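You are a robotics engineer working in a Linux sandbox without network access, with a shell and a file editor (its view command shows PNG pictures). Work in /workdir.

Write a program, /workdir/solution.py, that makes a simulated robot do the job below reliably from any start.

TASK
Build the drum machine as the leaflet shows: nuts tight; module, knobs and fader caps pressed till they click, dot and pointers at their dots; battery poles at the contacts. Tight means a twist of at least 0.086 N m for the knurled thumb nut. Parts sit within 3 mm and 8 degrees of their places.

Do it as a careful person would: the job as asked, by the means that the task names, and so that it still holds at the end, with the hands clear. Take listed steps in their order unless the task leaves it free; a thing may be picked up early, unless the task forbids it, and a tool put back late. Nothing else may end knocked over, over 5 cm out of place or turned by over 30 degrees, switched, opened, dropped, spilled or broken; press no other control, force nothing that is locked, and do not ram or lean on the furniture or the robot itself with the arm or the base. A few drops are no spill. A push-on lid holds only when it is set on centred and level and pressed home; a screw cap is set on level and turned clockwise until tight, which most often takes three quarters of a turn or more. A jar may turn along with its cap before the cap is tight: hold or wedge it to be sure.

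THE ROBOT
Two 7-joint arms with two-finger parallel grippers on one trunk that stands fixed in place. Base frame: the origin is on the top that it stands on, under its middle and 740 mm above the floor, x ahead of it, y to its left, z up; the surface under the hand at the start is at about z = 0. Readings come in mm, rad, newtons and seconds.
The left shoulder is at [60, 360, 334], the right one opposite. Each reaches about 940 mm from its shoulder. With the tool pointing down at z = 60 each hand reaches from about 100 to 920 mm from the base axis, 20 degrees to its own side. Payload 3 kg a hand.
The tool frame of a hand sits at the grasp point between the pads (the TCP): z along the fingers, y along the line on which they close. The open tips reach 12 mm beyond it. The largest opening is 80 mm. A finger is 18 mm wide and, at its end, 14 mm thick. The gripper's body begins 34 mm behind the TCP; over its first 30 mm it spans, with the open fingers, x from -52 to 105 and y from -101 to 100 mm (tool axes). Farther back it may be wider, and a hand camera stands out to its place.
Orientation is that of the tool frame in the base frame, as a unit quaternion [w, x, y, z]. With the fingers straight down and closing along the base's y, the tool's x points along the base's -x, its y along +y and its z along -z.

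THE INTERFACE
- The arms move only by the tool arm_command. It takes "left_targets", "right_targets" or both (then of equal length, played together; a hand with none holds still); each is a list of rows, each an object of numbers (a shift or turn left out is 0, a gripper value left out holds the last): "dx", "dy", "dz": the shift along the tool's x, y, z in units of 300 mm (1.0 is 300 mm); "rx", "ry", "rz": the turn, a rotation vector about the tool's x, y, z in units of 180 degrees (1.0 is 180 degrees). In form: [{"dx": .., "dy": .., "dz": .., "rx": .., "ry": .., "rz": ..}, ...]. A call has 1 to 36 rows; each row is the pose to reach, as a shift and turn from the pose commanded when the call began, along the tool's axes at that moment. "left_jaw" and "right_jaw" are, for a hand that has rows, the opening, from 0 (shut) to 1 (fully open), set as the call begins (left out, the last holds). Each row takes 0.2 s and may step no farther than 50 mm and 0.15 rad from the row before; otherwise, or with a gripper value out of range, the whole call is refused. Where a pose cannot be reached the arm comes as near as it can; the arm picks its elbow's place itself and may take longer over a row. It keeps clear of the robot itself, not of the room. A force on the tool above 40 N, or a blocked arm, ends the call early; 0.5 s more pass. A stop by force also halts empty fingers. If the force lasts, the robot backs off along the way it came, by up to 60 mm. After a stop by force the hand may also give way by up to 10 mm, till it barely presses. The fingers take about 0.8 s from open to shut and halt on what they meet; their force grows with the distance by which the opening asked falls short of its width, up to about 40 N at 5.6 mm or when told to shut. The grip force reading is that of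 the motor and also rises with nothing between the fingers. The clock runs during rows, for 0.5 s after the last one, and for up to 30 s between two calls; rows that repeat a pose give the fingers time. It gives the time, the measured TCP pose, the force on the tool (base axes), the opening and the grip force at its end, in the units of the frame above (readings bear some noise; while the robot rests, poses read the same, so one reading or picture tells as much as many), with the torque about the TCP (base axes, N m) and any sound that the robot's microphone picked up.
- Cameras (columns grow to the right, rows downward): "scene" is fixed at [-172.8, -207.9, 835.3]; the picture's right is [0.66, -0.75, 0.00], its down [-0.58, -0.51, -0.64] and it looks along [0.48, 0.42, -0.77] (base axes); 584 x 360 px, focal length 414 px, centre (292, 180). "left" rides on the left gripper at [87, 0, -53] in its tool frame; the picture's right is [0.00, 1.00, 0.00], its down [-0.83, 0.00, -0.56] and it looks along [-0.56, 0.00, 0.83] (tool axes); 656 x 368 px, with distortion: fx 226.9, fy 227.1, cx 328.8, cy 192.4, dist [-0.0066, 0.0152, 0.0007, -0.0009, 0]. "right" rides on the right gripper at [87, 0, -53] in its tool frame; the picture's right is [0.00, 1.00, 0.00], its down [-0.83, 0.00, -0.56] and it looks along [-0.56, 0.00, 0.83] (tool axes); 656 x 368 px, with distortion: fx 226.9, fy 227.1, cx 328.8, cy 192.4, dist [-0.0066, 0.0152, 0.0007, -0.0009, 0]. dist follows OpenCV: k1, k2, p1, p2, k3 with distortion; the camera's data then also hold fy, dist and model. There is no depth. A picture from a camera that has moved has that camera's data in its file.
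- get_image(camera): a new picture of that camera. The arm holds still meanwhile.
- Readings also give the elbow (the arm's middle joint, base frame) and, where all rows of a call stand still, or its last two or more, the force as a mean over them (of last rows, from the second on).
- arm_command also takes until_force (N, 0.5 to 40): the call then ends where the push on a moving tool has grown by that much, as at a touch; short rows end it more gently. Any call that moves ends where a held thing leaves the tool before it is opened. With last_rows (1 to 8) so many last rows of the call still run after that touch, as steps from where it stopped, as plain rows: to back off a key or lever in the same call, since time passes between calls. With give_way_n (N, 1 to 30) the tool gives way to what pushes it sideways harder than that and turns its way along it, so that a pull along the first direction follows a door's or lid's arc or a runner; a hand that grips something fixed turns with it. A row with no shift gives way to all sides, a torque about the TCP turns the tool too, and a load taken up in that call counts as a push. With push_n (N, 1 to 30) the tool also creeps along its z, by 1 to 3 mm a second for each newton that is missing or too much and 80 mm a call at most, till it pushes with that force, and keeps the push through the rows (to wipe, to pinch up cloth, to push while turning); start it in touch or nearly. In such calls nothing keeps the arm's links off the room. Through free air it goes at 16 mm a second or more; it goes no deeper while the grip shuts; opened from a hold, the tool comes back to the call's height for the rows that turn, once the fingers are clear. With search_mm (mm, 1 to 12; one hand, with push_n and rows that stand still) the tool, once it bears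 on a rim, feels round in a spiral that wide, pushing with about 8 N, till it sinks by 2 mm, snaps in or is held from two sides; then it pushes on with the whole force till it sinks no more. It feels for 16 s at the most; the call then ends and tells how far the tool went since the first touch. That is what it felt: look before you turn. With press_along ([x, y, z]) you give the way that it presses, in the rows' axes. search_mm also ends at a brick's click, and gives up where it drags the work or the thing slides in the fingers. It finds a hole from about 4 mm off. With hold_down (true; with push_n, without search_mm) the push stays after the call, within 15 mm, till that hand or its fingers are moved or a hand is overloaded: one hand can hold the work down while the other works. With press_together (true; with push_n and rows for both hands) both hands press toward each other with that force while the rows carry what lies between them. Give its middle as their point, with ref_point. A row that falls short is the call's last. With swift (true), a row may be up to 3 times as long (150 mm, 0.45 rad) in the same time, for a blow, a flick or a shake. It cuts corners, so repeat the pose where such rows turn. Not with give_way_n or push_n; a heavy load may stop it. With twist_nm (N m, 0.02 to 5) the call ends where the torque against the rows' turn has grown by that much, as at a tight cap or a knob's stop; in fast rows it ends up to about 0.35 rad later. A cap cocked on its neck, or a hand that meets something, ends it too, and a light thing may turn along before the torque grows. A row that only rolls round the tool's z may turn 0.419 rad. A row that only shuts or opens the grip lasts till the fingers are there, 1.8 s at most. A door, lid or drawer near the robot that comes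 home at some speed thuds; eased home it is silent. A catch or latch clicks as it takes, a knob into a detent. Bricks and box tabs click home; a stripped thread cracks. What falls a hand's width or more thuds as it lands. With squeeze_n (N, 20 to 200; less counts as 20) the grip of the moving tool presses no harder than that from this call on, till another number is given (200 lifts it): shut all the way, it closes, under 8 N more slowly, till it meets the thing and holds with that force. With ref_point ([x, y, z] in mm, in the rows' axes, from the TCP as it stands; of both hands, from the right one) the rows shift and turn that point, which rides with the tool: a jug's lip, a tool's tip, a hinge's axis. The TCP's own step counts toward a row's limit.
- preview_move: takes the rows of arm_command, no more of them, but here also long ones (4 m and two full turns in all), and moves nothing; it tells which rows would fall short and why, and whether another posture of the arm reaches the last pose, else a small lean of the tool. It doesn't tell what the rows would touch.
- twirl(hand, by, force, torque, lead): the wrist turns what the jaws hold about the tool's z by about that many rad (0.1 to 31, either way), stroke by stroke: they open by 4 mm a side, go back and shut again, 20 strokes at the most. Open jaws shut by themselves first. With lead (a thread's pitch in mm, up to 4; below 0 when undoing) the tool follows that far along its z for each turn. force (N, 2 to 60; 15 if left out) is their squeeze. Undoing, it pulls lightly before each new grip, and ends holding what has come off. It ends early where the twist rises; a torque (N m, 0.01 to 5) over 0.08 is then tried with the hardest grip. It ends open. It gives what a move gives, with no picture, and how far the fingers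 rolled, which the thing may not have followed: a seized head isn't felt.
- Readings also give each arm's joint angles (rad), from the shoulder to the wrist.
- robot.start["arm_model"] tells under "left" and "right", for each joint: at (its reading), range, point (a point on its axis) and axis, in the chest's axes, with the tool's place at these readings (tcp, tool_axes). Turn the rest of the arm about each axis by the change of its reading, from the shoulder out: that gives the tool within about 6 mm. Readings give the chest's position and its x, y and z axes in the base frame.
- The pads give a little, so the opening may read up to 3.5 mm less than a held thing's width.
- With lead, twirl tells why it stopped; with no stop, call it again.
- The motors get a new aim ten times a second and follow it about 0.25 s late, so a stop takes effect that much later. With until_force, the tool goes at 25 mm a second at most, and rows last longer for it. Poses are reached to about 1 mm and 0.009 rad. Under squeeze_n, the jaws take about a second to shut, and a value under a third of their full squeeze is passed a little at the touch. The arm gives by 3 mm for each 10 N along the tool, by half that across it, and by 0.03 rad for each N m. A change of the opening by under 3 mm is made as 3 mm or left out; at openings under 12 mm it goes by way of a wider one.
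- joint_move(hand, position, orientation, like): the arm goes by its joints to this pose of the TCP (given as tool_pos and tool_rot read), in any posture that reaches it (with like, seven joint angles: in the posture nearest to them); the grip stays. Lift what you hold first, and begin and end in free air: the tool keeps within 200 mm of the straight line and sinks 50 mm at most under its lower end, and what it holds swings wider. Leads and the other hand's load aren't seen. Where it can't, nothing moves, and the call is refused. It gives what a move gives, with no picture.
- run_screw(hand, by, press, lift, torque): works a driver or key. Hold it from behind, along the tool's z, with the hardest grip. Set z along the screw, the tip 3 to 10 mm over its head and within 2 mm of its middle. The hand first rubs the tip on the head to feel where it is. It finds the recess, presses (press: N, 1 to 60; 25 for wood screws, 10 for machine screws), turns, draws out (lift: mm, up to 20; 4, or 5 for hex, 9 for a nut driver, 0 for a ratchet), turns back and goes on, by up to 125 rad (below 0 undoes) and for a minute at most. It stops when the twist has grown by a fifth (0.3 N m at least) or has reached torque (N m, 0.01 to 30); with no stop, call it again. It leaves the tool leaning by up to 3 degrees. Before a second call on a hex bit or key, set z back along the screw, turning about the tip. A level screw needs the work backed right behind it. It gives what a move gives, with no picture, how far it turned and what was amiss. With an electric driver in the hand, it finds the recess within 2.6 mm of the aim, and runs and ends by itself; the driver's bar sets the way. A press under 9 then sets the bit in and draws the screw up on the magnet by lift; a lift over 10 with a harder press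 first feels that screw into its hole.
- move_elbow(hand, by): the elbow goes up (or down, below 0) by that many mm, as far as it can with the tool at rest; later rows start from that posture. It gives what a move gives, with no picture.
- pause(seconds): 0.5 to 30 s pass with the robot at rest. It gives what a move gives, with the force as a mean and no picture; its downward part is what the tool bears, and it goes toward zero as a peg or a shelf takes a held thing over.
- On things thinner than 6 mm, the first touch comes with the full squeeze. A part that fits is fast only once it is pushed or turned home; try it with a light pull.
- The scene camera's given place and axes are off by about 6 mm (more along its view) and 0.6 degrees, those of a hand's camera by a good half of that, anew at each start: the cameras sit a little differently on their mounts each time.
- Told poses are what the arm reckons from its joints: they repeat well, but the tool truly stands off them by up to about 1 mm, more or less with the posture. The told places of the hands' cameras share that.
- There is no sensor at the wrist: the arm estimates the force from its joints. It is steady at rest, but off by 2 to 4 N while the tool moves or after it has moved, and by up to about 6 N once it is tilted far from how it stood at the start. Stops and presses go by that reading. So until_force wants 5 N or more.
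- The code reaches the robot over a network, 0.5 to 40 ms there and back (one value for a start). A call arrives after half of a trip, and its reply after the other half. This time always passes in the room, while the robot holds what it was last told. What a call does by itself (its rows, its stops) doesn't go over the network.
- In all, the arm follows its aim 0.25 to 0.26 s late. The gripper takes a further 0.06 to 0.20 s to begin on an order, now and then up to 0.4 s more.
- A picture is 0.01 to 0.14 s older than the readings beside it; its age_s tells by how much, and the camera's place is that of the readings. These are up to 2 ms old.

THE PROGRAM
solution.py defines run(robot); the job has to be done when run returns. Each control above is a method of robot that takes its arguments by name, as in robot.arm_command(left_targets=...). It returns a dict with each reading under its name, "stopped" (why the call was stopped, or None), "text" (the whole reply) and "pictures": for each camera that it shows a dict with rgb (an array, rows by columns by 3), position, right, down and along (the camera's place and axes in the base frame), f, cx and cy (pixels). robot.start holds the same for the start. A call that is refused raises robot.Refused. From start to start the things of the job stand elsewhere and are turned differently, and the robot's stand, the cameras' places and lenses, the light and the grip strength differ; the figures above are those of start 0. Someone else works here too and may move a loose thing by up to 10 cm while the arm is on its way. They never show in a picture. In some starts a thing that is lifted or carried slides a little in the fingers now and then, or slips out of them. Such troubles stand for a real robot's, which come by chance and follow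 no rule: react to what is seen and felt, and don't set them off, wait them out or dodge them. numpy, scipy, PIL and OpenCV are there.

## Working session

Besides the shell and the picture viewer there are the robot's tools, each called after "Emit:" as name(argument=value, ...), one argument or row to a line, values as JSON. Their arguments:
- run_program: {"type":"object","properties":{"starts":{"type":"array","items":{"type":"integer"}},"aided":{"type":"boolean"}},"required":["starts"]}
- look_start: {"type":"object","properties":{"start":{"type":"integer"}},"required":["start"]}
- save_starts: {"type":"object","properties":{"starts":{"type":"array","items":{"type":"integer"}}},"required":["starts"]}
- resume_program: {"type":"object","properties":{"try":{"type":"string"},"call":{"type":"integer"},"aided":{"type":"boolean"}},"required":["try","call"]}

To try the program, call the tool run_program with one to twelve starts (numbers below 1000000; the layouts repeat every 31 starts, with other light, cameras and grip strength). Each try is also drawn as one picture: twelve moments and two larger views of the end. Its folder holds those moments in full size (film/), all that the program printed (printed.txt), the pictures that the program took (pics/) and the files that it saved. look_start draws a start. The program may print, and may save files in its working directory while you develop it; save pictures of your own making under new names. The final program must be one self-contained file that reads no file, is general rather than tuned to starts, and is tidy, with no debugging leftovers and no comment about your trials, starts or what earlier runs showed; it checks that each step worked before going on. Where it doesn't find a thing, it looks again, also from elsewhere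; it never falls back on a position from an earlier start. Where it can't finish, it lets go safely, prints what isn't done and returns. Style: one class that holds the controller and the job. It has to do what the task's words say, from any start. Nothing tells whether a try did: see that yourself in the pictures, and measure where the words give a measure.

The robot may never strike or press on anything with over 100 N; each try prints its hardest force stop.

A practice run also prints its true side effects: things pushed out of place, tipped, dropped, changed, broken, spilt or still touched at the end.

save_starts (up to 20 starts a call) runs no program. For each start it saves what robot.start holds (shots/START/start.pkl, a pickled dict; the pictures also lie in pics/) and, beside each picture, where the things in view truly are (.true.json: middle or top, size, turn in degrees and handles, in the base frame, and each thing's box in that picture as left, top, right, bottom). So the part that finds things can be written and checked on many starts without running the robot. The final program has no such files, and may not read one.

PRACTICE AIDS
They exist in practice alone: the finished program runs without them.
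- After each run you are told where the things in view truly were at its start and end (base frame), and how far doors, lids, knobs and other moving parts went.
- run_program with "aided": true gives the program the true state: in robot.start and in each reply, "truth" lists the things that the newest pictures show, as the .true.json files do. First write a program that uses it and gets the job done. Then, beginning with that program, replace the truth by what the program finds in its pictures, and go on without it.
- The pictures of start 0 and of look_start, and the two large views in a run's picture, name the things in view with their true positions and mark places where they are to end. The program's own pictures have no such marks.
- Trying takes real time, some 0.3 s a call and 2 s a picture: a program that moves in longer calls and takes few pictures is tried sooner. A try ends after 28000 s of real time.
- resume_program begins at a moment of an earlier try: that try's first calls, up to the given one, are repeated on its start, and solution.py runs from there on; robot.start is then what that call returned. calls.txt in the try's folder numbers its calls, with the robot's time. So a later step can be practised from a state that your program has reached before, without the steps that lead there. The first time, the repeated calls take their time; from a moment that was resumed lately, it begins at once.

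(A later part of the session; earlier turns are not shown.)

```bash
cd /workdir && ls && cat build.sh && wc -l src/* dev/*
```

```text
__pycache__
build.sh
dev
lg.sh
pics
runs
shots
solution.py
src
start0
tmp
#!/bin/bash
# ./build.sh            -> final solution.py ; ./build.sh dev/x.py -> practice build with logging
cd /workdir
if [ -z "$1" ]; then cat src/[0-9]*.py > solution.py; else cat src/[0-9]*.py dev/base.py "$@" > solution.py; fi
cat src/[0-9]*.py > tmp/core.py
python3 -m py_compile solution.py && wc -l solution.py
   61 src/00_head.py
   69 src/10_geom.py
   80 src/20_kin.py
   45 src/30_motion.py
  167 src/40_vision.py
   35 src/45_case.py
    3 src/99_run.py
   75 dev/base.py
   41 dev/e1.py
   44 dev/e10.py
   40 dev/e11.py
   57 dev/e12.py
   57 dev/e13.py
   29 dev/e14.py
   34 dev/e2.py
   29 dev/e3.py
   35 dev/e4.py
   44 dev/e5.py
   20 dev/e6.py
   37 dev/e7.py
   28 dev/e8.py
   16 dev/e9.py
   96 dev/xlib.py
 1142 total
```

```bash
cd /workdir && cat src/00_head.py src/10_geom.py src/20_kin.py src/30_motion.py
```

```text
"""Builds the drum machine kit with two arms, from their cameras and force readings alone.

Lengths are in mm, joint angles in rad and yaws in degrees. A pose is a 4x4 matrix in the base
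frame. The case's frame lies on the table under its middle, with x along the row of knobs and y
toward them; a part's frame lies under its middle and is parallel to the case's once it is fitted.
"""
from types import SimpleNamespace

import cv2
import numpy as np
from scipy import ndimage
from scipy.spatial.transform import Rotation

HANDS = ("left", "right")
POINTING_DOWN = np.diag([-1.0, 1.0, -1.0, 1.0])
TIP = 12.0          # finger tips beyond the tool's origin
FINGER = 14.0       # thickness of a finger at its end
FULL_OPENING = 80.0
GAMMA = 2.2         # of the pictures

# The arm stretched upright, from the shoulder: elbow, wrist from the elbow, tool from the wrist.
UPPER_ARM = np.array([82.5, 0.0, 316.0])
FOREARM = np.array([-82.5, 0.0, 384.0])
WRIST = np.array([-88.0, 0.0, 207.0])

# The kit, in the case's frame.
SWITCHES = [(x, y) for y in (-18.0, -64.0) for x in (-43.0, 0.0, 43.0)]
STUDS = [(-92.0, 75.0), (92.0, -75.0), (92.0, 75.0), (-92.0, -75.0)]
SHAFTS = [(x, 68.0) for x in (-54.0, -18.0, 18.0, 54.0)]
FADERS = (-87.0, 87.0)
SOCKET = (46.0, 29.0)
HOLDER = (-32.0, 29.0)
HANDLE = (0.0, 29.0)

# Solids as (length, width, foot, top, x, y, radius of the edges); a width of 0 makes a cylinder.
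SOLIDS = {
    "pad": [(30.0, 30.0, 0.0, 17.6, 0, 0, 1.5), (34.0, 34.0, 0.0, 2.5, 0, 0, 0.3)],
    "nut": [(17.4, 0, 0.0, 12.0, 0, 0, 0.5)],
    "knob": [(18.3, 0, 0.0, 17.0, 0, 0, 0.5)],
    "cap": [(20.0, 13.0, 0.0, 14.0, 0, 0, 0.5)],
    "module": [(39.7, 17.6, 5.5, 15.1, 0, 0, 0.7)],
    "battery": [(45.6, 25.6, 0.0, 17.1, 1.5, 0, 2.0)],
    "plate": [(207.7, 179.9, 0.0, 3.1, 0, 0, 0.0), (55.8, 17.8, 3.1, 17.7, *HANDLE, 0.0)],
    "case": [(11.6, 185.5, 0.0, 38.7, x, 0, 1.5) for x in (-111.2, 111.2)] + [(210.0, 181.7, 0.0, 35.2, 0, 0, 0.0)],
}


class DrumMachineBuilder:
    """The controller of the two arms and the assembly job."""

    class Trouble(Exception):
        """A step did not work out."""

    def __init__(self, robot):
        self.robot = robot
        self.state = robot.start
        self.arms = {hand: self._read_arm(hand) for hand in HANDS}
        self.aim = {hand: self._tool(hand) for hand in HANDS}
        self.mount = {camera: np.zeros(6) for camera in (*HANDS, "scene")}
        self.case = None

    # ------------------------------------------------------------------ geometry

    @staticmethod
    def _pose(x=0.0, y=0.0, z=0.0, yaw=0.0, pitch=0.0):
        pose = np.eye(4)
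        pose[:3, :3] = Rotation.from_euler("ZY", [yaw, pitch], degrees=True).as_matrix()
        pose[:3, 3] = x, y, z
        return pose

    @classmethod
    def _down(cls, x, y, z, yaw=0.0, pitch=0.0):
        """A tool pose with the fingers down; at yaw 0 the camera is on the side of -x."""
        return cls._pose(x, y, z, yaw, pitch) @ POINTING_DOWN

    @staticmethod
    def _shifted(pose, x=0.0, y=0.0, z=0.0):
        pose = pose.copy()
        pose[:3, 3] += x, y, z
        return pose

    @staticmethod
    def _twisted(pose, twist):
        """The pose shifted by twist[:3] and turned about its origin by twist[3:] (degrees)."""
        pose = pose.copy()
        pose[:3, :3] = cv2.Rodrigues(np.radians(twist[3:6]))[0] @ pose[:3, :3]
        pose[:3, 3] += twist[:3]
        return pose

    @staticmethod
    def _between(start, end):
        """The twist, in base axes, that takes one pose to another."""
        turn = Rotation.from_matrix(end[:3, :3] @ start[:3, :3].T).as_rotvec(degrees=True)
        return np.r_[end[:3, 3] - start[:3, 3], turn]

    @staticmethod
    def _apply(pose, points):
        return np.asarray(points, float) @ pose[:3, :3].T + pose[:3, 3]

    @staticmethod
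    def _yaw(pose):
        return np.degrees(np.arctan2(-pose[0, 1], pose[1, 1]))

    @staticmethod
    def _ring(length, width, x=0.0, y=0.0, z=0.0):
        """Corners of a level rectangle, or of a circle if the width is 0, anticlockwise."""
        if width:
            flat = np.array([[1, -1], [1, 1], [-1, 1], [-1, -1]]) * [length / 2, width / 2]
        else:
            angles = np.linspace(0, 2 * np.pi, 24, endpoint=False)
            flat = np.c_[np.cos(angles), np.sin(angles)] * length / 2
        return np.c_[flat + [x, y], np.full(len(flat), z)]

    @classmethod
    def _corners(cls, solid):
        length, width, foot, top, x, y = solid[:6]
        return np.vstack([cls._ring(length, width, x, y, z) for z in (foot, top)])

    @staticmethod
    def _along(ring, spacing, margin=0.0):
        """Points on a closed polygon with their directions, as rows of six numbers."""
        rows = []
        for start, end in zip(ring, np.roll(ring, -1, axis=0)):
            length = np.linalg.norm(end - start)
            count = max(1, int((length - 2 * margin) / spacing))
            steps = margin + (np.arange(count) + 0.5) * (length - 2 * margin) / count
            way = (end - start) / length
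            rows.append(np.c_[start + steps[:, None] * way, np.tile(way, (count, 1))])
        return np.vstack(rows)

    # ------------------------------------------------------------------ kinematics

    def _read_arm(self, hand):
        """Shoulder, joint ranges and the signs that mirror this arm into a common convention."""
        model = self.robot.start["arm_model"][hand]
        mirror = np.sign(model["axis"][0][2])
        signs = np.array([mirror, 1, mirror, 1, mirror, 1, mirror])
        shoulder = np.array(model["point"][1]) + [0, 0, self.robot.start["chest position"][2]]
        return SimpleNamespace(shoulder=shoulder, signs=signs, side=np.sign(shoulder[1]),
                               limits=np.sort(np.array(model["range"]) * signs[:, None]))

    def _joints(self, hand):
        return np.array(self.state[hand + "_joint angles"]) * self.arms[hand].signs

    def _tool(self, hand):
        w, x, y, z = self.state[hand + "_tool_rot"]
        pose = np.eye(4)
        pose[:3, :3] = Rotation.from_quat([x, y, z, w]).as_matrix()
        pose[:3, 3] = self.state[hand + "_tool_pos"]
        return pose

    @staticmethod
    def _turns(axis, angles):
        """Rotation matrices about y or z, one for each angle."""
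        cos, sin = np.cos(angles), np.sin(angles)
        zero, one = np.zeros_like(cos), np.ones_like(cos)
        rows = ([cos, -sin, zero, sin, cos, zero, zero, zero, one] if axis == "z"
                else [cos, zero, sin, zero, one, zero, -sin, zero, cos])
        return np.stack(rows, -1).reshape(-1, 3, 3)

    def _chain(self, hand, joints):
        """Link rotations, elbow, wrist and tool poses for rows of joint angles."""
        joints = np.atleast_2d(joints)
        links, turn = [], np.eye(3)
        for axis, angles in zip("zyzyzyz", joints.T):
            turn = turn @ self._turns(axis, angles)
            links.append(turn)
        elbow = self.arms[hand].shoulder + links[2] @ UPPER_ARM
        wrist = elbow + links[3] @ FOREARM
        tool = np.tile(np.eye(4), (len(joints), 1, 1))
        tool[:, :3, :3], tool[:, :3, 3] = links[6], wrist + links[5] @ WRIST
        return SimpleNamespace(links=links, elbow=elbow, wrist=wrist, tool=tool)

    def _solve(self, hand, pose):
        """All postures that reach a pose, in closed form for a sweep of the last joint."""
        arm = self.arms[hand]
        q7 = np.tile(np.arange(*arm.limits[6], 0.02), 2)
        branch = np.repeat([1, -1], len(q7) // 2)
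        link6 = pose[:3, :3] @ self._turns("z", -q7)
        back = arm.shoulder - pose[:3, 3] + link6 @ WRIST
        upper, fore = np.linalg.norm(UPPER_ARM), np.linalg.norm(FOREARM)
        straight = np.arctan2(*UPPER_ARM[::2]) - np.arctan2(*FOREARM[::2])
        with np.errstate(invalid="ignore"):
            q4 = straight + np.arccos(((back ** 2).sum(1) - upper ** 2 - fore ** 2) / (2 * upper * fore))
            seen4 = -(self._turns("y", -q4) @ UPPER_ARM + FOREARM)
            seen6 = np.einsum("nji,nj->ni", link6, back)
            q6 = (branch * np.arccos(seen4[:, 2] / np.hypot(seen6[:, 0], seen6[:, 2]))
                  - np.arctan2(seen6[:, 0], seen6[:, 2]))
        seen5 = np.einsum("nij,nj->ni", self._turns("y", q6), seen6)
        q5 = np.arctan2(0.0, seen4[:, 0]) - np.arctan2(seen5[:, 1], seen5[:, 0])
        link3 = link6 @ self._turns("y", -q6) @ self._turns("z", -q5) @ self._turns("y", -q4)
        found = []
        for lean in (1, -1):
            q1 = np.arctan2(lean * link3[:, 1, 2], lean * link3[:, 0, 2])
            q2 = lean * np.arccos(np.clip(link3[:, 2, 2], -1, 1))
            q3 = np.arctan2(lean * link3[:, 2, 1], -lean * link3[:, 2, 0])
            found.append(np.c_[q1, q2, q3, q4, q5, q6, q7])
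        found = np.vstack(found)
        found[:, :6] = (found[:, :6] + np.pi) % (2 * np.pi) - np.pi
        return found[((found >= arm.limits[:, 0]) & (found <= arm.limits[:, 1])).all(1)]

    def _strain(self, hand, joints):
        """How awkward postures are: twisted, with the elbow low, or near a joint's end."""
        limits = self.arms[hand].limits
        slack = np.minimum(joints - limits[:, 0], limits[:, 1] - joints)
        slack[:, 3] = np.minimum(2 * slack[:, 3], joints[:, 3] - 0.45)
        sideways = np.abs(self._chain(hand, joints).links[3][:, 2, 1])
        return (0.3 * np.abs(joints[:, 2]) + 0.5 * np.abs(joints[:, 4]) + 4 * sideways ** 2
                + 40 * (np.maximum(0.25 - slack, 0) ** 2).sum(1))


    # ------------------------------------------------------------------ moves

    def _call(self, control, **arguments):
        try:
            self.state = getattr(self.robot, control)(**arguments)
        except self.robot.Refused as refusal:
            raise self.Trouble(f"{control} was refused: {refusal}") from refusal
        return self.state

    def _play(self, hand, poses, opening=None, **options):
        """Takes a hand through poses in one call, and keeps track of the pose last commanded."""
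        start = self.aim[hand]
        rows = []
        for pose in poses:
            twist = self._between(start, pose).reshape(2, 3) @ start[:3, :3] / [[300.0], [180.0]]
            rows.append(dict(zip(("dx", "dy", "dz", "rx", "ry", "rz"), twist.ravel().tolist())))
        options[hand + "_targets"] = rows
        if opening is not None:
            options[hand + "_jaw"] = float(np.clip(opening / FULL_OPENING, 0, 1))
        reply = self._call("arm_command", **options)
        cut = reply["stopped"] or "push_n" in options or "out of reach" in reply["text"]
        self.aim[hand] = self._tool(hand) if cut else poses[-1]
        return reply

    def _line(self, hand, pose, step=40.0, rest=1, **options):
        """Moves a hand straight to a pose, by so many mm a row, and rests there for some rows."""
        start = self.aim[hand]
        twist = self._between(start, pose)
        count = max(np.linalg.norm(twist[:3]) / step, np.linalg.norm(twist[3:]) / 7.5, 1)
        count = min(int(np.ceil(count)), 36 - rest)
        poses = [self._twisted(start, twist * row / count) for row in range(1, count + 1)]
        return self._play(hand, poses + poses[-1:] * rest, **options)

    def _jaws(self, hand, opening, **options):
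        self._play(hand, [self.aim[hand]], opening, **options)
        return self.state[hand + "_width"]

    def _swing(self, hand, pose, joints):
        """Goes by the joints to a pose, in the posture given."""
        x, y, z, w = Rotation.from_matrix(pose[:3, :3]).as_quat().tolist()
        reply = self._call("joint_move", hand=hand, position=pose[:3, 3].tolist(), orientation=[w, x, y, z],
                           like=(joints * self.arms[hand].signs).tolist())
        self.aim[hand] = self._tool(hand) if reply["stopped"] else pose
        return reply
```

```bash
cd /workdir && cat src/40_vision.py src/45_case.py src/99_run.py dev/base.py
```

```text
    # ------------------------------------------------------------------ pictures and model fits

    def _snap(self, camera):
        picture = self.robot.get_image(camera=camera)["pictures"][camera]
        rgb = picture["rgb"].astype(np.float32)
        view = SimpleNamespace(
            camera=camera, rgb=cv2.GaussianBlur(rgb, (0, 0), 0.6),
            light=cv2.GaussianBlur((rgb / 255) ** GAMMA, (0, 0), 0.6),
            centre=np.array(picture["position"], float),
            axes=np.stack([picture["right"], picture["down"], picture["along"]], 1),
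            focal=np.array([picture["f"], picture.get("fy", picture["f"])]),
            middle=np.array([picture["cx"], picture["cy"]]),
            dist=np.array(picture.get("dist", np.zeros(5)), float), tool=None, width=0.0)
        if camera in HANDS:
            view.tool, view.width = self._tool(camera), self.state[camera + "_width"]
        return view

    def _eye(self, view, mount=None):
        """Place and axes of a view's camera, corrected by how it sits on its mount."""
        mount = self.mount[view.camera] if mount is None else mount
        return view.centre + view.axes @ mount[:3], view.axes @ cv2.Rodrigues(np.radians(mount[3:]))[0]

    def _project(self, view, points, mount=None):
        """Pixels of points; those behind or far beside the camera land far outside the picture."""
        centre, axes = self._eye(view, mount)
        local = (np.asarray(points) - centre) @ axes
        depth = np.maximum(local[..., 2], 1.0)
        x, y = local[..., 0] / depth, local[..., 1] / depth
        k1, k2, p1, p2, k3 = view.dist
        square = np.minimum(x * x + y * y, 3.2)
        gain = 1 + square * (k1 + square * (k2 + square * k3))
        near = square < 3.2
        bent = np.stack([x * gain + near * (2 * p1 * x * y + p2 * (square + 2 * x * x)),
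                         y * gain + near * (2 * p2 * x * y + p1 * (square + 2 * y * y))], -1)
        return np.clip(bent * view.focal + view.middle, -5000, 5000)

    def _backproject(self, view, pixel, height):
        """The point at a height that a pixel shows."""
        (fx, fy), (cx, cy) = view.focal, view.middle
        lens = np.array([[fx, 0, cx], [0, fy, cy], [0, 0, 1]])
        x, y = cv2.undistortPoints(np.array([[pixel]], float), lens, view.dist)[0, 0]
        centre, axes = self._eye(view)
        ray = axes @ [x, y, 1.0]
        return centre + ray * (height - centre[2]) / min(ray[2], -1e-3)

    def _paint(self, view, hulls, grow=0):
        """Mask of the pixels covered by convex point sets."""
        mask = np.zeros(view.rgb.shape[:2], np.uint8)
        for points in hulls:
            pixels = cv2.convexHull(np.round(self._project(view, points) * 8).astype(np.int32))
            cv2.fillConvexPoly(mask, pixels, 1, shift=3)
        if grow:
            mask = cv2.dilate(mask, np.ones((2 * grow + 1,) * 2, np.uint8))
        return mask > 0

    def _hulls(self, kind, pose):
        return [self._apply(pose, self._corners(solid)) for solid in SOLIDS[kind]]

    def _finger_mask(self, view):
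        """Pixels hidden by the camera's own fingers."""
        if view.tool is None:
            return np.zeros(view.rgb.shape[:2], bool)
        pieces = [[(9, 0, 12), (9, 14, 12), (9, 0, -5), (9, 14, -5)],
                  [(9, 8, -5), (9, 15, -5), (11, 10, -22), (11, 27, -22), (11, 10, -45), (11, 27, -45)]]
        return self._paint(view, [
            self._apply(view.tool, [(face * x, side * (y + view.width / 2), z)
                                    for x, y, z in piece for face in (1, -1)])
            for piece in pieces for side in (1, -1)], grow=3)

    @staticmethod
    def _sample(image, pixels):
        pixels = np.asarray(pixels, np.float32)
        return cv2.remap(image, pixels[..., 0], pixels[..., 1], cv2.INTER_LINEAR,
                         borderMode=cv2.BORDER_REPLICATE)

    @staticmethod
    def _lookup(mask, pixels, outside):
        """A mask's values at pixels, and a given value at or beyond the picture's border."""
        column, row = np.moveaxis(np.round(pixels).astype(int), -1, 0)
        within = (column > 2) & (column < mask.shape[1] - 3) & (row > 2) & (row < mask.shape[0] - 3)
        return np.where(within, mask[row * within, column * within], outside)

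    def _silhouette(self, view, solids, pose, spacing=1.5):
        """Edge points, in a part's frame, of the outline that its solids have in this view."""
        eye = self._apply(np.linalg.inv(pose), self._eye(view)[0])
        outlines = []
        for length, width, foot, top, x, y, radius in solids:
            core = self._corners((length - 2 * radius, max(0, width - 2 * radius), foot + radius, top - radius, x, y))
            pixels = self._project(view, self._apply(pose, core)).astype(np.float32)
            order = cv2.convexHull(pixels, clockwise=True, returnPoints=False)[:, 0]
            rows = self._along(core[order], spacing, margin=1.0 if width else 0.0)
            out = np.cross(rows[:, :3] - eye, rows[:, 3:])
            rows[:, :3] += radius * out / np.linalg.norm(out, axis=1, keepdims=True)
            outlines.append(rows)
        if len(solids) > 1:
            flat = [self._project(view, self._apply(pose, self._corners(solid))) for solid in solids]
            hulls = [cv2.convexHull(pixels.astype(np.float32)) for pixels in flat]
            for index, rows in enumerate(outlines):
                outlines[index] = rows[[
                    all(cv2.pointPolygonTest(hull, pixel, True) < -1 for hull in hulls[:index] + hulls[index + 1:])
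                    for pixel in self._project(view, self._apply(pose, rows[:, :3])).tolist()]]
        return np.vstack(outlines)

    def _edge_hits(self, view, image, pose, edges, reach, hidden, mount):
        """Searches across each model edge for the step in the picture that belongs to it.

        In an image of one channel the inner side has to be the brighter one; in a colour image
        the step is sought between the colours on its two sides.
        """
        pixels = self._project(view, self._apply(pose, edges[:, :3]), mount)
        way = self._project(view, self._apply(pose, edges[:, :3] + 0.2 * edges[:, 3:]), mount) - pixels
        way /= np.linalg.norm(way, axis=1, keepdims=True) + 1e-9
        out = np.c_[-way[:, 1], way[:, 0]]
        offsets = np.arange(-reach - 1.5, reach + 1.51, 0.25)
        across = pixels[:, None] + offsets[:, None] * out[:, None]
        profile = sum(self._sample(image, across + step * way[:, None]) for step in (-1, 0, 1)) / 3
        level = profile.reshape(len(profile), -1).mean(1) + 0.004
        profile = (profile.T * 255 / GAMMA * level ** (1 / GAMMA - 1)).T
        if profile.ndim == 3:
            contrast = profile[:, :4].mean(1) - profile[:, -4:].mean(1)
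            contrast /= np.linalg.norm(contrast, axis=1, keepdims=True) + 1e-6
            profile = np.einsum("nkc,nc->nk", profile, contrast)
        fall = profile[:, :-8] - profile[:, 8:]
        best = fall.argmax(1)
        peak = np.clip(best, 2, fall.shape[1] - 3)
        before, top, after = (fall[np.arange(len(peak)), peak + step] for step in (-2, 0, 2))
        offset = offsets[4 + peak] + 0.25 * (before - after) / np.minimum(before - 2 * top + after, -1e-3)
        visible = ~self._lookup(hidden, pixels, True)
        return SimpleNamespace(edges=edges, pixels=pixels + offset[:, None] * out, out=out, visible=visible,
                               good=visible & (best == peak) & (top > 7))

    def _fit(self, shots, pose, freedoms, reaches, mount=None, stiffness=0.0):
        """Fits a pose, and a camera's mount if one is given, to the edges in some pictures.

        A shot is (view, image, function giving the model's edges for a pose, hidden pixels), and
        the freedoms are twists. Returns the pose, the mount and the share of edges that match.
        """
        freedoms = np.array(freedoms, float).reshape(-1, 6)
        count = len(freedoms)
        values = np.zeros(count + (0 if mount is None else 6))
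        prior = np.r_[np.full(count, stiffness), [0.1] * 3, [1.0] * 3][:len(values)] + 1e-3

        def unpack(values):
            return (self._twisted(pose, values[:count] @ freedoms),
                    None if mount is None else mount + values[count:])

        def misses(values):
            placed, seat = unpack(values)
            return np.concatenate([
                ((self._project(shot[0], self._apply(placed, hit.edges[hit.good, :3]), seat)
                  - hit.pixels[hit.good]) * hit.out[hit.good]).sum(1) for shot, hit in zip(shots, hits)])

        for reach in reaches:
            placed, seat = unpack(values)
            hits = [self._edge_hits(view, image, placed, edges(placed), reach, hidden, seat)
                    for view, image, edges, hidden in shots]
            for _ in range(3):
                miss = misses(values)
                slope = np.stack([(misses(values + step) - miss) / 0.01 for step in 0.01 * np.eye(len(values))], 1)
                weight = 1 / (1 + (miss / max(0.5, reach / 4)) ** 2)
                values = values - np.linalg.solve((slope.T * weight) @ slope + np.diag(prior),
                                                  (slope.T * weight) @ miss + prior * values)
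        matched = int((np.abs(misses(values)) < 1.0).sum())
        placed, seat = unpack(values)
        return SimpleNamespace(pose=placed, mount=seat, matched=matched,
                               share=matched / max(1, sum(hit.visible.sum() for hit in hits)))


    # ------------------------------------------------------------------ models to fit

    def _part_shot(self, view, kind, hide=()):
        hidden = self._finger_mask(view) | self._paint(view, hide, grow=2)
        if kind == "plate":
            return view, view.light.min(2), lambda pose: self._plate_edges(view, pose), hidden
        return view, view.light, lambda pose: self._silhouette(view, SOLIDS[kind], pose), hidden

    def _plate_edges(self, view, pose):
        """The plate's printed dots, and those edges of its face that hide their own walls."""
        top = SOLIDS["plate"][0][3]
        openings = [self._ring(32.2, 32.2, x, y, top) for x, y in SWITCHES]
        openings += [self._ring(5.3, 60.3, x, 0.0, top) for x in FADERS]
        rows = np.vstack([self._along(self._ring(*SOLIDS["plate"][0][:2], z=top), 4.0, margin=2.0)]
                         + [self._along(ring[::-1], 2.5, margin=1.0) for ring in openings]
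                         + [self._along(self._ring(8.4, 0, x, y, top)[::-1], 2.0) for x, y in SHAFTS])
        toward = self._apply(np.linalg.inv(pose), self._eye(view)[0]) - rows[:, :3]
        rows = rows[toward[:, 0] * rows[:, 4] < toward[:, 1] * rows[:, 3]]
        return np.vstack([rows] + [self._along(self._ring(4.1, 0, x, 82.75, top)[::-2], 2.0) for x, _ in SHAFTS])

    def _board_edges(self):
        """Outlines of the bright things on the case's board."""
        rings = [self._ring(15.7, 15.7, x, y, 30.3) for x, y in SWITCHES]
        rings += [self._ring(9.4, 71.4, x, 0.0, 32.7) for x in FADERS]
        rings.append(self._ring(37.6, 17.7, *SOCKET, 21.6))
        straight = [self._along(ring, 3.0, margin=2.0) for ring in rings]
        round_ = [self._along(self._ring(15.1, 0, x, y, 30.3), 3.0) for x, y in SHAFTS]
        return np.vstack(straight + round_)

    def _case_shots(self, view, hide=()):
        hidden = self._finger_mask(view) | self._paint(view, hide, grow=2)
        board = self._board_edges()
        return [(view, view.light, lambda pose: self._silhouette(view, SOLIDS["case"], pose, 4.0), hidden),
                (view, view.light[..., 0].copy(), lambda pose: board, hidden)]

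def run(robot):
    DrumMachineBuilder(robot).build()


import pickle, time, traceback
np.set_printoptions(precision=2, suppress=True, linewidth=220)


class Spy:
    def __init__(self, robot):
        self.inner = robot

    def __getattr__(self, name):
        return getattr(self.inner, name)

    def get_image(self, **k):
        self.last = self.inner.get_image(**k)
        return self.last


class Dev(DrumMachineBuilder):
    def __init__(self, robot):
        self.f = open('log.txt', 'w'); self.pics = []; self.tag = ''; self.t0 = time.time(); self.ncall = 0
        self.truth = robot.start.get('truth')
        super().__init__(Spy(robot))

    def log(self, *a):
        print(*a, file=self.f, flush=True)

    def show(self, pose):
        tilt = np.degrees(np.arccos(np.clip(abs(pose[2, 2]), 0, 1)))
        return f"{pose[:3, 3]} y{self._yaw(pose):.1f} t{tilt:.1f}"

    def _call(self, control, **arguments):
        t = time.time()
        hand = arguments.get('hand') or ('left' if 'left_targets' in arguments else 'right')
        opts = {k: (len(v) if k.endswith('targets') else (round(v * 80, 1) if k.endswith('jaw') else v)) for k, v in arguments.items() if k not in ('hand', 'orientation', 'like', 'position')}
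        try:
            r = super()._call(control, **arguments)
        except self.Trouble as e:
            self.log('   REFUSED', control, opts, e); raise
        self.ncall += 1
        extra = ' | '.join(l for l in r['text'].split('\n') if not l.startswith(('left_', 'right_', 'chest', 'clock', 'left joints', 'right joints', 'truth')))
        self.log(f"  #{self.ncall} {control[:5]} {hand[0]} {opts} -> {self.show(self._tool(hand))} F{r[hand+'_force']} T{r[hand+'_torque']} w{r[hand+'_width']} g{r[hand+'_grip_force']} q{self._joints(hand)} t{r['clock']:.0f} r{time.time()-t:.1f}", ('STOP ' + str(r['stopped'])) if r['stopped'] else '', extra)
        return r

    def _snap(self, camera):
        view = super()._snap(camera)
        self.ncall += 1
        self.truth = self.robot.last.get('truth')
        keep = SimpleNamespace(**vars(view)); keep.rgb = self.robot.last['pictures'][camera]['rgb']; keep.tag = self.tag; keep.truth = self.truth
        keep.mount = self.mount[camera].copy(); keep.case = self.case
        keep.joints = {h: self._joints(h) for h in HANDS}; keep.tools = {h: self._tool(h) for h in HANDS}
        view.index = keep.index = len(self.pics)
        self.log(f"  #{self.ncall} pic {len(self.pics)} {camera} {self.tag}")
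        self.pics.append(keep)
        return view

    def save(self):
        pickle.dump(self.pics, open('pics.pkl', 'wb'))

    def main(self):
        self.build()


def run(robot):
    job = JOB(robot)
    try:
        job.main()
    except Exception:
        job.log(traceback.format_exc()); print(traceback.format_exc()[-600:])
    finally:
        job.log('real time', round(time.time() - job.t0), 'cpu', round(time.process_time()), 'calls', job.ncall)
        job.save()


JOB = Dev
```

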